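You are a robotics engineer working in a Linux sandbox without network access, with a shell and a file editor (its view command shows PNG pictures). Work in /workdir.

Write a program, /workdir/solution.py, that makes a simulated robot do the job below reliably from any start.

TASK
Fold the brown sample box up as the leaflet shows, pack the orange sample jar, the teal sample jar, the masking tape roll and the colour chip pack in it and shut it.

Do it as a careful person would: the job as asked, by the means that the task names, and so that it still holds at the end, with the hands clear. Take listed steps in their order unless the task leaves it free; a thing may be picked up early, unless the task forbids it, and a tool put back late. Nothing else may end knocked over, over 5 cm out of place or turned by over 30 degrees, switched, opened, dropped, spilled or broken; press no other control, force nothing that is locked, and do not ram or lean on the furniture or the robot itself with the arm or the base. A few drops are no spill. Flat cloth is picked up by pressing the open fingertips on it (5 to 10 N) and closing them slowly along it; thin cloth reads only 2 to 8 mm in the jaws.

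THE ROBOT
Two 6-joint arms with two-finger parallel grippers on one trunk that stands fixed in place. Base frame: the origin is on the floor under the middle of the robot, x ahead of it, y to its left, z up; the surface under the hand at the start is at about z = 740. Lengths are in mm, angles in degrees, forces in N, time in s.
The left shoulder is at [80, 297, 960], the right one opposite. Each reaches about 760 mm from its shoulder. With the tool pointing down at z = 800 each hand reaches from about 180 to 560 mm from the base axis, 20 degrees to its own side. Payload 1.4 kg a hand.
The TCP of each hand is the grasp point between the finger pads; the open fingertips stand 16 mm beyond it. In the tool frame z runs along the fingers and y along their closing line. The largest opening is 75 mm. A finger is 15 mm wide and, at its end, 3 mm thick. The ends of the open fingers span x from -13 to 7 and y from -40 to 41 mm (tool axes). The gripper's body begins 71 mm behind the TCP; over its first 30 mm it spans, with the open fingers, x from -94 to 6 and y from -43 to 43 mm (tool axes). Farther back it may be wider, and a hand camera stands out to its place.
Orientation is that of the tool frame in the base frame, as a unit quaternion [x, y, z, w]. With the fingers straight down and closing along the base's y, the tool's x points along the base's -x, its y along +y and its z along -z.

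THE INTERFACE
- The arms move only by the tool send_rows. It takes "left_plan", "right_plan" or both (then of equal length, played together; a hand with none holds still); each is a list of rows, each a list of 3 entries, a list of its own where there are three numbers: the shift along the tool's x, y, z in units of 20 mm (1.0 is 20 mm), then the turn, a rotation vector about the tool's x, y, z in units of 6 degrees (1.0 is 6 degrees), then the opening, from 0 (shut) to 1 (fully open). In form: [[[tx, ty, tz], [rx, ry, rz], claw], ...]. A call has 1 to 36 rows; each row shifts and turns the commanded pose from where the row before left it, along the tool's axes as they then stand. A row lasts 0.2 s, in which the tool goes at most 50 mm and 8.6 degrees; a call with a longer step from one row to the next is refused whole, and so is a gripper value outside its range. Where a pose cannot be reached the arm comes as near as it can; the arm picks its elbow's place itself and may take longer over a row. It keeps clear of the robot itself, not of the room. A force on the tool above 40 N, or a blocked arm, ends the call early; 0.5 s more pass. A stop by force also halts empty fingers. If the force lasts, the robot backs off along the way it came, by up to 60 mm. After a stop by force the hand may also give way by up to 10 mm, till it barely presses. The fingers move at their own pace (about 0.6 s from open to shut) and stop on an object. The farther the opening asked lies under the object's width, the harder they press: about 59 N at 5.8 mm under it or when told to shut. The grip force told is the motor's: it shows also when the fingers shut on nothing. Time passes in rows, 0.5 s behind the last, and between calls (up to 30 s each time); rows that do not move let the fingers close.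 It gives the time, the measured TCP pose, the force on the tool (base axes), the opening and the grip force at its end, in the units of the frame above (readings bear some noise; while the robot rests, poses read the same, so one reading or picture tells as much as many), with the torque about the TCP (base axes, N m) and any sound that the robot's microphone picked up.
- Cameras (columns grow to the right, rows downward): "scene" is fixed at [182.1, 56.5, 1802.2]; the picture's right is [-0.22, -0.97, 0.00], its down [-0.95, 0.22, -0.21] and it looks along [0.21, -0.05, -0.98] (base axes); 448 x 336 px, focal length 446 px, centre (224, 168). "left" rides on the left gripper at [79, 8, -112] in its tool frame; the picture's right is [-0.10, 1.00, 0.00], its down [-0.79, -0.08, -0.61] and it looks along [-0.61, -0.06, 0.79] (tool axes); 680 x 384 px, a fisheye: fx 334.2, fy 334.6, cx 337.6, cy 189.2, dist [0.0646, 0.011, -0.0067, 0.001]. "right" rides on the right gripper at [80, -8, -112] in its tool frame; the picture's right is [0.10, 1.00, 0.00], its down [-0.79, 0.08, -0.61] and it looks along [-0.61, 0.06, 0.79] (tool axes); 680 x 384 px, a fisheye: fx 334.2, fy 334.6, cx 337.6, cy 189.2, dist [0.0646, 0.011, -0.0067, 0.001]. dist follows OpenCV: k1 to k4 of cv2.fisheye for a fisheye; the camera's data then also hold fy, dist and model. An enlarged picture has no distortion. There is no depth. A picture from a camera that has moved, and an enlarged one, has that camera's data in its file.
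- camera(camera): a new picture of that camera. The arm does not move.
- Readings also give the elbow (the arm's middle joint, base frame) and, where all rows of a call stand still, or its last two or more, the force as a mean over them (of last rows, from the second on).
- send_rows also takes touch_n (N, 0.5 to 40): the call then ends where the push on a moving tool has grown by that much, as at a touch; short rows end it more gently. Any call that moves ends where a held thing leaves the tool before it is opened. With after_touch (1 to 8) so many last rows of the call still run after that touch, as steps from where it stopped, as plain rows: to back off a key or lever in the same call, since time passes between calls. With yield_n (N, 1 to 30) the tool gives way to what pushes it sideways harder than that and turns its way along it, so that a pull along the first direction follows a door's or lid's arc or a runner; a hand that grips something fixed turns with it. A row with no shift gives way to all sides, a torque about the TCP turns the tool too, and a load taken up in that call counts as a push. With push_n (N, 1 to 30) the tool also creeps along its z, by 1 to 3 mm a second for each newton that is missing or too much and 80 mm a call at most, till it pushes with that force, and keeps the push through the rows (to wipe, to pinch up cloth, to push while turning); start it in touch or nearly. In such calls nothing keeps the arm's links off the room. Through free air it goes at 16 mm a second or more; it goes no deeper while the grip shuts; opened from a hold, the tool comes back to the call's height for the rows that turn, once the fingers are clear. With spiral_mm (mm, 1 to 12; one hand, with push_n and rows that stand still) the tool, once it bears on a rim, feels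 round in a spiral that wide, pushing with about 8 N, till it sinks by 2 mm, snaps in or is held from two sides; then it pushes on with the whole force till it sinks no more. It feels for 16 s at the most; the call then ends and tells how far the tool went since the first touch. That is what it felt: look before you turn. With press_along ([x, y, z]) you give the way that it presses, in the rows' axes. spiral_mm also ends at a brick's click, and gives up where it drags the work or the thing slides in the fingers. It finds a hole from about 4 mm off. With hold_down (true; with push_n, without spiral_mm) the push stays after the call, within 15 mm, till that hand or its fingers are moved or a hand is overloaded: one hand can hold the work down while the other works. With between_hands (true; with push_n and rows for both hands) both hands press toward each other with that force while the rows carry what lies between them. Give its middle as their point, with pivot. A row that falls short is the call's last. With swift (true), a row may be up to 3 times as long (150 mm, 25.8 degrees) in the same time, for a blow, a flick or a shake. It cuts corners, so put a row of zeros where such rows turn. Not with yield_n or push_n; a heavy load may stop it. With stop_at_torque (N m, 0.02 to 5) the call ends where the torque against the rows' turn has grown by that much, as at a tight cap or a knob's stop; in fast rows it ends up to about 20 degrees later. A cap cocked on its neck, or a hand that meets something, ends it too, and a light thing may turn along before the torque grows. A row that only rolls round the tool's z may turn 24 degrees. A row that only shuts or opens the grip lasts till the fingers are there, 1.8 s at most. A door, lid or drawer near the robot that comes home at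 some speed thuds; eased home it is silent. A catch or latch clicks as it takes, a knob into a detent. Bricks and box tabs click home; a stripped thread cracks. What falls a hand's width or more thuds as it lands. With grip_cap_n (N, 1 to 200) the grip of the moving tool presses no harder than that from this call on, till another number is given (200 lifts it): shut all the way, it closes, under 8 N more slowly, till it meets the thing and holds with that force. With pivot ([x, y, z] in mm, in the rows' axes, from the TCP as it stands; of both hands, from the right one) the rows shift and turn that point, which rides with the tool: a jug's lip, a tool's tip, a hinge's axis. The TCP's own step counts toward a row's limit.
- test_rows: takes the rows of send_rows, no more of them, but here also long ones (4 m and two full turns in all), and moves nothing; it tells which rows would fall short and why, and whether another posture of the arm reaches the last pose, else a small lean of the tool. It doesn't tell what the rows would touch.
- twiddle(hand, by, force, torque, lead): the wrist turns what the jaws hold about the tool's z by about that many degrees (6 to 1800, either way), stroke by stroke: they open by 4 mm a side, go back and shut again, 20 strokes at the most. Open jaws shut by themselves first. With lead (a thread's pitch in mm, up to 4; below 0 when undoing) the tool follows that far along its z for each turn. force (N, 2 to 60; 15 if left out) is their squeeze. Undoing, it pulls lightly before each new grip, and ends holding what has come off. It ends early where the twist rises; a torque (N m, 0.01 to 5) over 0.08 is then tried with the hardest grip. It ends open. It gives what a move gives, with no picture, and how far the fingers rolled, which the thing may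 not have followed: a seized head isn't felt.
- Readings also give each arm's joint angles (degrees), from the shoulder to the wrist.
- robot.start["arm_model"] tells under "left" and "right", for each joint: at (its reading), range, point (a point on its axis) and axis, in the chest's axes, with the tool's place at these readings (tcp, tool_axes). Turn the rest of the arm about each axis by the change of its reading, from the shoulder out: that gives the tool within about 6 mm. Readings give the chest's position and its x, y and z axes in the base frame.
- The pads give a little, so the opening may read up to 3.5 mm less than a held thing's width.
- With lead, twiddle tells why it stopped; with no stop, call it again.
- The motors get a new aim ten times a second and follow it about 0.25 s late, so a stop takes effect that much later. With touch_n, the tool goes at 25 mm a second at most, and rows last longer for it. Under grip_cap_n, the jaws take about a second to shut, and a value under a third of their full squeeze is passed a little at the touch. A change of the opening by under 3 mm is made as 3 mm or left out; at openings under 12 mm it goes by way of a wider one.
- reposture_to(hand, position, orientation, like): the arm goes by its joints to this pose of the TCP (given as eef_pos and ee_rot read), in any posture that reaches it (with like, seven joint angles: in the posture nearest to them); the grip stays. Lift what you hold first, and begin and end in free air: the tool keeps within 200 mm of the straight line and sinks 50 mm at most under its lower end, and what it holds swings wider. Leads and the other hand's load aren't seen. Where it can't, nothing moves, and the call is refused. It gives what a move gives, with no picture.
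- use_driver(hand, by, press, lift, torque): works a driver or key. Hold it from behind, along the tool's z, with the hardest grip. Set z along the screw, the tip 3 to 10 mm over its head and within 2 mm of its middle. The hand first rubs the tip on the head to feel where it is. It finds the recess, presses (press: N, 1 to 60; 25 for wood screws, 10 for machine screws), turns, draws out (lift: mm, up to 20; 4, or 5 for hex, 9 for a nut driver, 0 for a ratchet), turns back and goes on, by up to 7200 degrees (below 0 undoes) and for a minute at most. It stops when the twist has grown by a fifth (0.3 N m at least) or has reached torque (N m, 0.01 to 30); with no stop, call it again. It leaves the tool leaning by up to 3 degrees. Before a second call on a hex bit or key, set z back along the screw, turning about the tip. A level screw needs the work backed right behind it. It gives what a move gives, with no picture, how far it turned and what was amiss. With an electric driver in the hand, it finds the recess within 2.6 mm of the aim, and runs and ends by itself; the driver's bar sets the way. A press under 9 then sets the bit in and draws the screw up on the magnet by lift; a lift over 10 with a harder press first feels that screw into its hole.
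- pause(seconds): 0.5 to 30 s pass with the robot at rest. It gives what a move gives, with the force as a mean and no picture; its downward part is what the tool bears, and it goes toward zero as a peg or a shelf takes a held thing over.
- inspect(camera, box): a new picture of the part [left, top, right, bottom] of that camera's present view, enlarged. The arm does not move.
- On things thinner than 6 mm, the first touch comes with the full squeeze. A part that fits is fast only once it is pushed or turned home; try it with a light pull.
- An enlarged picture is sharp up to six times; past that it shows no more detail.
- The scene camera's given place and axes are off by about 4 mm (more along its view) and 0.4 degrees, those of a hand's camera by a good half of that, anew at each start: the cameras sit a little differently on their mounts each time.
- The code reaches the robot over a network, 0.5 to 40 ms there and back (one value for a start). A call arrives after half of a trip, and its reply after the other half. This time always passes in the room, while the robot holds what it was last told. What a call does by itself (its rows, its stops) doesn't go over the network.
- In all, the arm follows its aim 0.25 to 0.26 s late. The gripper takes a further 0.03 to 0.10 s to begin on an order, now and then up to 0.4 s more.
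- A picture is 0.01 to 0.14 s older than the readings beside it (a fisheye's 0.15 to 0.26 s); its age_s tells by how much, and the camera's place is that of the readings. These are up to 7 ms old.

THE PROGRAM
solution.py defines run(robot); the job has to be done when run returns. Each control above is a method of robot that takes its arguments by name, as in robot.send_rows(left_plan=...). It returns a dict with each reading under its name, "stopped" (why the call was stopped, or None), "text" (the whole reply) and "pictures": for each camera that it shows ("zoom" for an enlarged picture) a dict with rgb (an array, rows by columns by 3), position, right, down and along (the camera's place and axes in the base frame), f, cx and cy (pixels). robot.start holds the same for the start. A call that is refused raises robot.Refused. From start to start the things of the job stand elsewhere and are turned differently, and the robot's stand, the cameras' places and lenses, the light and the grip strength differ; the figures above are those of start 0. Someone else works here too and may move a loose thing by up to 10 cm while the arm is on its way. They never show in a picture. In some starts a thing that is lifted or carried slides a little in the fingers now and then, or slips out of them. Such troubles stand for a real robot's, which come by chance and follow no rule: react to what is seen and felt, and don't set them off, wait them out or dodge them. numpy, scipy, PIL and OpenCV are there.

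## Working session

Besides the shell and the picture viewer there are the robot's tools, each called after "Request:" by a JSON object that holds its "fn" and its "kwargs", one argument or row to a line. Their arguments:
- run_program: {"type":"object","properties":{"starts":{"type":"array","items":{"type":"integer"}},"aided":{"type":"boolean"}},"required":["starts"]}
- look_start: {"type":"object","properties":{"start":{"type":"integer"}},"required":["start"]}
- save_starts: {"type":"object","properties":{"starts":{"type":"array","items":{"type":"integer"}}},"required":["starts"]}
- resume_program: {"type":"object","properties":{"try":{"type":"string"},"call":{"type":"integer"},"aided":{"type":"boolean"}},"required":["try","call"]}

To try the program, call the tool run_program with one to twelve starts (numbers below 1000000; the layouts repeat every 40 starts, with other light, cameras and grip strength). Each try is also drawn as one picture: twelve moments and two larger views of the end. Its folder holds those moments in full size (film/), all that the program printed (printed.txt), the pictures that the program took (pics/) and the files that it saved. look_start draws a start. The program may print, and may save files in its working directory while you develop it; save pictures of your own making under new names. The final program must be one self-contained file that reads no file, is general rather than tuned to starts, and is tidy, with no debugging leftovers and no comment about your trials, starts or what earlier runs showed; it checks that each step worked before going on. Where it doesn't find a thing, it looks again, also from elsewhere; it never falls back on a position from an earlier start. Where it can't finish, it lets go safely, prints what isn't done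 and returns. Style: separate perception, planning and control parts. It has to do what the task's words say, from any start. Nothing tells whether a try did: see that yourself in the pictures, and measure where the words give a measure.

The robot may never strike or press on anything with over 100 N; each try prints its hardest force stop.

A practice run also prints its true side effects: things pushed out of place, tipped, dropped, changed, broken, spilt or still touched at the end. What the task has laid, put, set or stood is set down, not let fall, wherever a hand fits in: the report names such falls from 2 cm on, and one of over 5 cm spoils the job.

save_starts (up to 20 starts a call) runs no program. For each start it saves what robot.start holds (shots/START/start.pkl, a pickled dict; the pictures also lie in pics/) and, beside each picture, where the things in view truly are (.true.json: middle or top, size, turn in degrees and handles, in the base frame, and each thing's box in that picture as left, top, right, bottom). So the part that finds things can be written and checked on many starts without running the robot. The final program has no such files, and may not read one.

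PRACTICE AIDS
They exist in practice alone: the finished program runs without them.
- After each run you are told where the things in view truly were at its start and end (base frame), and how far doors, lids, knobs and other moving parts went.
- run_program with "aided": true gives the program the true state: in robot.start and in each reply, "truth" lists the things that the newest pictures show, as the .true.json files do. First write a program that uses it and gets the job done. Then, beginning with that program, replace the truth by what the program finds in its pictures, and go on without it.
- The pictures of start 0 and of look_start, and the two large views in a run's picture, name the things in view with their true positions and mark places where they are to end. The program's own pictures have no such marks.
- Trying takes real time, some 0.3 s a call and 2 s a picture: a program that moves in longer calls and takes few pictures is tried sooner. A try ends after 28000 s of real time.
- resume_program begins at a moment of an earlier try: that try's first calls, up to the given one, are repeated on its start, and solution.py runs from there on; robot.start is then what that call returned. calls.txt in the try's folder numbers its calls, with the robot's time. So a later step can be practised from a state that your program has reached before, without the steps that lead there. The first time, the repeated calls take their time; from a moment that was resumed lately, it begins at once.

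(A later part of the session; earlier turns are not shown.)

```bash
cd /workdir && wc -l fin/*.py && ls runs | tail -15 && cat m.sh
```

```text
  192 fin/a_geometry.py
  162 fin/b_model.py
  477 fin/c_vision.py
  210 fin/d_control.py
  561 fin/e_planning.py
  433 fin/f_job.py
 2035 total
067_start1
067_start17
067_start2
067_start37
067_start5
067_start8
068_start2
069_start2
070_start2
071_start2
072_start2
073_start2
074_start2
075_start2
076_start2
#!/bin/bash
# m.sh [final] | m.sh 'python statements appended after the hook' [files]
cd /workdir
if [ "$1" = final ]; then cat fin/*.py > solution.py; else s="$1"; shift; (cat fin/*.py dev/hook.py "$@"; echo "$s") > solution.py; fi
python3 -m py_compile solution.py
```

```bash
cd /workdir && cat fin/f_job.py
```

```text
# ---------------------------------------------------------------- the job

ROUGH_TURNS = ((0, 0, 0), (55, 0, 20), (-55, 0, -20), (0, -25, 0), (0, 20, 0))
FINE_TURNS = ((0, 0, 35), (0, 0, -35), (90, 0, -30), (-90, 0, 30), (90, 15, 20), (-90, 15, -20), (20, -20, 0))


class Job:
    def __init__(self, robot):
        self.rig = Rig(robot)
        self.arms = self.rig.arms
        self.scene = View(robot.start['pictures']['scene'])
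        self.box = self.table = None
        self.things = things_to_pack()

    # ------------------------------------------------------------ moving and looking

    def other(self, hand):
        return self.arms['left' if hand == 'right' else 'right']

    def go(self, hand, T, jaws=OPEN):
        """Takes a hand through free air to a pose; false if it was stopped on the way."""
        arm = self.arms[hand]
        self.rig.anchor(hand)
        try:
            self.rig.perform(hand, route(arm, self.box, T, None if arm.load else jaws))
        except Stopped:
            self.withdraw(hand)
            return False
        self.rig.anchor(hand)
        return True

    def park(self, hand):
        if gap(self.arms[hand].goal.T, PARK[hand])[0] > 30:
            self.go(hand, PARK[hand])

    def withdraw(self, hand):
        """Stops pressing, lets go of the box and backs away."""
        arm = self.arms[hand]
        for aside in (0, 30, 30):
            T = arm.at
            with contextlib.suppress(Stopped):
                return self.rig.perform(hand, Move(T, lead=0, jaws=None if arm.load else min(arm.width + 20, OPEN)),
                                        Move(eased(hand, pose(30 * Z + aside * SIDE[hand] * Y) @ T @ pose(-40 * Z)), stride=15))
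        raise Failure(f'the {hand} hand is caught')

    def rating(self, plan):
        return plan.rating(self.arms[plan.hand].calibration.offset)

    def best(self, plans):
        return max(plans, key=self.rating)

    def act(self, planner, *arguments):
        """Carries out the best of a planner's plans, after a last look from where it begins, and gives it if that worked."""
        for _ in range(3):
            plan = self.best(planner(self.box, *arguments))
            hand, arm = plan.hand, self.arms[plan.hand]
            if plan.room(arm.calibration.offset) < -2:
                raise Failure(f'the {hand} arm cannot reach the box where it lies')
            if self.go(hand, plan.steps[0].T, plan.steps[0].jaws):
                fit = Sight(self.rig.look(hand)).refine(self.box, spread=MEASURED, radii=(12, 8, 5, 3, 2))
                if len(fit.found) < 20:
                    return self.carry_out(plan)
                if fit.share() > 0.55:
                    plan.shift(fit.box.B @ inv(self.box.B))
                    return self.carry_out(plan)
            if self.other(hand).goal.wrench.any():
                break
            self.observe(hand)
        return None

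    def carry_out(self, plan):
        try:
            self.rig.perform(plan.hand, *plan.moves)
        except Stopped:
            self.withdraw(plan.hand)
            return None
        self.box = self.box.changed(**plan.outcome)
        return plan

    def work(self, forecast, planner, *arguments):
        """Acts, after moving the box if it lies badly for that."""
        self.make_room(lambda box: [planner(box, *arguments)], forecast)
        return self.act(planner, *arguments)

    def observe(self, hand, *loose, **ranges):
        """Measures the box's place and its loose creases; after a picture that is unclear or surprises, also from elsewhere."""
        arm, used, earlier, angles = self.arms[hand], [], [], {}
        loose = list(dict.fromkeys([*ranges, *loose]))
        way = lambda T: unit(apply(T, arm.calibration.mount[:3, 3]) - self.box.at(0, 0))
        for attempt in range(5):
            if attempt == 2 and not earlier and not self.other(hand).goal.wrench.any():
                self.overlook()
            looks = plan_looks(arm, self.box, self.other(hand), loose)
            looks = [T for T in looks if all(way(T) @ way(U) < cos(25) for U in used)] or looks[attempt:]
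            if not looks:
                break
            used.append(looks[0])
            self.go(hand, looks[0])
            sight = Sight(self.rig.look(hand))
            fit = sight.locate(self.box, loose, ranges, earlier)
            if fit.firm:
                self.box = self.box.changed(box_pose(*fit.box.place))
                earlier.append((sight, fit.box.B))
                clear = {name: fit.box.angles[name] for name in loose if fit.spread(name) < 3 and fit.share(name) > 0.5}
                expected = (all(abs(fit.box.angles[name] - self.box.angles[name]) < 10 for name in ranges)
                            and all(name in clear for name in list(ranges)[:1]))
                angles = clear if expected or len(earlier) > 1 else angles
                if expected or len(earlier) == 3 or all(name in angles for name in ranges):
                    break
        if not earlier:
            raise Failure('the box could not be made out')
        self.box = self.box.changed(**angles)

    def overlook(self):
        """Finds the box anew with the scene camera."""
        for hand in SIDE:
            self.park(hand)
        brown, self.scene = self.scene.brown, self.rig.look('scene')
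        self.scene.brown = brown
        sight = Sight(self.scene)
        self.box = sight.seek_place(sight.seek_place(self.box, 200, 50, 4), 15, 5, 1.5)

    def calibrate(self, hand, turns, doubt):
        """Looks at the flat blank with the wrist turned in several ways."""
        arm, views = self.arms[hand], []
        calibration = arm.calibration
        calibration.begin(self.box, doubt)
        for turn in turns:
            known = len(calibration.samples)
            for T in plan_looks(arm, self.box, self.other(hand), turns=[turn], heights=(100, 130) if known > 1 else (160,))[:1]:
                self.go(hand, T)
                views.append(self.rig.look(hand))
                sight = Sight(views[-1])
                fit = sight.locate_flat(self.box, known < 2)
                if fit.share() < 0.6:
                    fit = sight.locate_flat(self.box, known >= 2)
                if fit.share() > 0.6:
                    if known > 2 and gap(fit.box.B, self.box.B)[0] > 20:
                        calibration.begin(fit.box, 20)
                    self.box = calibration.add(views[-1], fit)
                    arm.goal = Step(arm.at)
        for view in views:
            view.T = chain(hand, view.q + calibration.offset) @ calibration.mount
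        return views

    def make_room(self, now, soon=lambda box: []):
        """Moves the box, if need be, to where the arms can do all that one forecast lists, and much of another."""
        turnable = max(self.box.angles['near'], self.box.angles['far']) > 60
        for _ in range(3):
            B = choose_place(self.box, self.table, now(self.box), soon(self.box), self.arms, turnable)
            if B is None:
                return
            self.release('left')
            self.release('right', park=False)
            if self.act(plan_carry if turnable else plan_drag, B):
                self.box = self.box.changed(B)
            self.observe('right', 'near', 'far')

    def release(self, hand, park=True):
        arm = self.arms[hand]
        if arm.at[2, 3] < TABLE + 75 or arm.goal.wrench.any():
            self.withdraw(hand)
        if park:
            self.park(hand)

    def let_go(self):
        for hand in (*SIDE, *SIDE):
            with contextlib.suppress(Failure):
                self.release(hand)

    # ------------------------------------------------------------ the steps

    def survey(self):
        self.box = find_blank(self.scene)[0]
        self.park('left')
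        views = self.calibrate('right', ROUGH_TURNS, 12)
        if len(self.arms['right'].calibration.samples) < 3:
            for hand in SIDE:
                self.park(hand)
            self.box = find_blank(self.rig.look('scene'))[0]
            views += self.calibrate('right', ROUGH_TURNS, 12)
        self.park('right')
        self.table = Table(views + [self.scene, self.rig.look('scene')])
        self.scene.brown = self.scene.card_colour(find_blank(self.scene)[0])
        self.make_room(forecast_walls, lambda box: [plan_crease(box, 'near')])
        self.calibrate('right', FINE_TURNS, 5)
        self.park('right')
        self.calibrate('left', ROUGH_TURNS + FINE_TURNS[:4], 2)
        self.park('left')
        if min(len(arm.calibration.samples) for arm in self.arms.values()) < 4:
            raise Failure('the blank could not be made out')
        self.observe('right')

    def stand(self, forecast, name, least, held):
        """Folds a panel that lies on the table until it rests at an angle."""
        for _ in range(9):
            angle = self.box.angles[name]
            if angle >= least:
                return
            if angle < 12:
                self.work(forecast, plan_crease, name)
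            elif angle < 45 or held < 135:
                self.work(forecast, plan_stand, name, held)
            elif self.work(forecast, plan_overfold, name, held):
                held, least = held + 6, least - 1.5
            self.observe('right', *branch(name), **{name: (-4, 112)})
        if self.box.angles[name] < least - 4:
            raise Failure(f'the {name} panel would not stay up')

    def fold_sides(self):
        for side in ('far', 'near'):
            self.stand(forecast_walls, side, 86, 148)

    def fold_ears(self):
        self.stand(forecast_ears, 'inner', 12, 43)
        for ear in EARS:
            for held in (146, 146, 149, 152, None):
                self.observe('right', *branch(PANELS[ear][0]), **{ear: (-44, 120)})
                if self.box.angles[ear] >= (80 if held else 75):
                    break
                if not held:
                    raise Failure(f'the {ear} would not stay in')
                self.work(forecast_ears, plan_ear, ear, held)

    def pinned(self, planner):
        """The left hand acts while the right one holds the box down."""
        self.make_room(lambda box: [plan_pin(box), planner(box)], forecast_front)
        self.park('right')
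        self.observe('left')
        self.park('left')
        if self.act(plan_pin):
            self.act(planner)
        self.release('left')
        self.release('right', park=False)

    def fold_front(self):
        """Raises the front wall, rolls it over the ears and presses it till both of its tabs have clicked."""
        clicks = self.rig.clicks
        for _ in range(8):
            if self.box.angles['front'] < 38:
                self.pinned(plan_raise_front)
            elif self.box.angles['front'] < 80 or self.box.angles['inner'] < 150:
                self.pinned(plan_roll_over)
            else:
                self.work(forecast_front, plan_lock)
            self.observe('right', *EARS[:2], front=(0, 68), inner=(0, 136))
            if self.rig.clicks >= clicks + 2 and self.box.angles['front'] > 84:
                self.box = self.box.changed(**DOUBLED)
                return
        raise Failure('the front wall did not lock')

    def fold_wings(self):
        for wing in ('far wing', 'near wing'):
            self.stand(forecast_wings, wing, 85, 149)

    def fold_flap(self):
        self.stand(forecast_wings, 'flap', 48, 100)

    def raise_lid(self):
        for _ in range(3):
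            self.make_room(forecast_lid)
            self.park('right')
            self.observe('left')
            if self.act(plan_hold) and self.arms['left'].width > 4:
                self.observe('right', 'lid', 'flap', 'back')
                for _ in range(2):
                    if self.box.angles['back'] < 28:
                        self.act(plan_lift_lid)
                        self.observe('right', 'lid', 'flap', back=(0, 70))
                if self.box.angles['back'] > 20:
                    self.act(plan_push_lid)
            self.release('left')
            self.observe('right', 'flap', back=(0, 80), lid=(-5, 30))
            if self.box.angles['back'] + self.box.angles['lid'] > 45:
                return
        raise Failure('the back wall would not stay up')

    def notice(self, hand, things, middle, reach):
        """Takes a picture from where a hand is, notes where it shows things, and gives those."""
        view, seen = self.rig.look(hand), []
        for thing in things:
            merit, T = seek_thing(view, thing, self.box, middle, reach)
            if merit > 0.66:
                thing.T = T
                seen.append(thing)
        return seen

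    def find(self, thing):
        """Looks for a thing where it was last, on the tray, in the box, and where the scene camera suggests."""
        tray = np.r_[self.table.tray.mean(0), TABLE]
        places = [tray, self.box.at(0, 0)] if thing.T is None else [thing.T[:3, 3], tray, self.box.at(0, 0)]
        for yaw in (0, 70, -70):
            for place in places:
                poses = ((hand, look_pose(arm, self.box, place, (yaw, 0, 0), (150, 100, 200))) for hand, arm in self.arms.items())
                for hand, T in itertools.islice(((hand, T) for hand, T in poses if T is not None), 1):
                    self.park(self.other(hand).hand)
                    self.go(hand, T)
                    if thing in self.notice(hand, [each for each in self.things if each is thing or each.T is None], place, 160):
                        return
            self.overlook()
            places = [seek_thing(self.scene, thing, self.box, (tray + self.box.at(0, 0)) / 2, 330)[1][:3, 3], *places[:3]]
        raise Failure(f'the {thing.name} was not found')

    def grips(self, thing):
        """The best plan to pick a thing up for each hand and pitch."""
        others = [other for other in self.things if other is not thing]
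        return {(hand, pitch): self.best(plan_pick(self.box, hand, thing, pitch, others)) for hand in SIDE for pitch in PITCHES}

    def forecast_packing(self, box, things):
        for thing in things:
            ratings = {grip: self.rating(plan) for grip, plan in self.grips(thing).items()}
            yield [plan for (hand, pitch), rating in ratings.items() if rating >= min(3, max(ratings.values()))
                   for plan in plan_place(box, hand, thing, pitch, ())]

    def transfer(self, thing):
        """Picks a thing up, unless it is no longer where it was seen, and sets it down in the box."""
        others, grips, seen = [other for other in self.things if other is not thing], self.grips(thing), thing.T
        placing = lambda hand, pitch: self.best(plan_place(self.box, hand, thing, pitch, others))
        hand, pitch = max(grips, key=lambda grip: min(self.rating(grips[grip]), self.rating(placing(*grip))))
        arm, plan = self.arms[hand], grips[hand, pitch]
        self.park(self.other(hand).hand)
        if not (self.go(hand, plan.steps[0].T, plan.steps[0].jaws) and self.notice(hand, [thing], seen[:3, 3], 50)):
            return
        if max(gap(seen, thing.T)) > 20:
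            return
        plan.shift(thing.T @ inv(seen))
        if not self.carry_out(plan) or arm.width < EMPTY:
            return
        arm.load = thing
        try:
            for _ in range(3):
                if arm.load:
                    self.act(plan_place, hand, thing, pitch, others)
        except Dropped:
            pass
        finally:
            if arm.load:
                self.go(hand, plan.steps[0].T)
                self.rig.perform(hand, *set_down(thing, plan.steps[1].T)[1:])
        thing.T = pose([*apply(arm.at, TIP * Z)[:2], TABLE + CARD])
        return self.notice(hand, [thing], thing.T[:3, 3], 60)

    def pack(self):
        for thing in self.things:
            if thing.T is None:
                self.find(thing)
        for index, thing in enumerate(self.things):
            for _ in range(6):
                if thing.lies_in(self.box):
                    break
                self.make_room(lambda box: self.forecast_packing(box, self.things[index:]))
                if not self.transfer(thing):
                    self.find(thing)
            if not thing.lies_in(self.box):
                raise Failure(f'the {thing.name} could not be put in the box')
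        self.park('left')

    def tuck_flap(self, right):
        """With the lid held ajar, the left hand bends the tuck flap in till its edge is inside the front wall."""
        arm, v = self.arms['left'], 76
        self.box = right.box.changed(back=90, lid=90 - AJAR)
        stop = arm.goal.T
        self.rig.perform('left', Move(stop, lead=0), Move(pose(35 * self.box.B[:3, 1] + 10 * Z) @ stop, wedge(self.box, 140, z=66)),
                         Move(wedge(self.box, 122), stride=10))
        self.watch_flap((35, 95))
        frame = self.box
        self.rig.perform('left', Move(wedge(frame, 105), stride=8, settle=1.5), Move(wedge(frame, 88, 1.5), stride=4))
        for _ in range(5):
            self.rig.perform('left', Move(wedge(frame, v, 3), stride=3))
            excess = self.watch_flap((70, 120)) - 72
            if excess < 2:
                return True
            v -= min(excess, 6)
        return False

    def watch_flap(self, angles):
        """Gives how far forward the flap's edge is, as the left hand's camera shows it."""
        fit = Sight(self.rig.look('left')).locate(self.box, ['back', 'lid', 'flap'], {'lid': (55, 90), 'flap': angles})
        if fit.share() < 0.4:
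            raise Stopped('the tuck flap could not be made out')
        self.box = fit.box
        return fit.box.flap_tip()[1]

    def shut(self):
        for _ in range(4):
            self.make_room(forecast_closing)
            self.park('right')
            right = self.act(plan_backstop) and self.act(plan_lower_lid)
            if right:
                with contextlib.suppress(Stopped):
                    if self.tuck_flap(right):
                        self.rig.perform('right', right.later[0])
                        self.watch_flap((70, 120))
                        T, v = self.arms['left'].goal.T, self.box.B[:3, 1]
                        self.rig.perform('left', Move(pose(8 * v + 8 * Z) @ T, pose(25 * v + 50 * Z) @ T, stride=6))
                        self.rig.perform('right', right.later[1])
                    self.rig.perform('right', right.later[2])
            self.let_go()
            self.box = self.box.changed(back=89, lid=92, flap=87)
            self.observe('right', 'flap', back=(40, 94), lid=(10, 100))
            if self.box.is_shut():
                return
        raise Failure('the lid would not stay shut')

    def steps(self):
        return [(self.survey, 'finding the blank'), (self.fold_sides, 'folding the sides up'),
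                (self.fold_ears, 'folding the ears in'), (self.fold_front, 'locking the front wall'),
                (self.fold_wings, 'folding the wings'), (self.fold_flap, 'folding the tuck flap'),
                (self.raise_lid, 'raising the back wall'), (self.pack, 'packing the things'), (self.shut, 'shutting the lid')]

    def attempt(self, step):
        """Does a step; if it fails, lets go and takes it up once more from what the pictures then show."""
        try:
            step()
        except Failure:
            self.let_go()
            if self.table:
                self.observe('right', *HINGES)
            step()


def run(robot):
    job = Job(robot)
    steps = job.steps()
    for index, (step, _) in enumerate(steps):
        try:
            job.attempt(step)
        except Failure as failure:
            print(f'Stopped because {failure}. Not done: ' + ', '.join(name for _, name in steps[index:]) + '.')
            break
    job.let_go()
```

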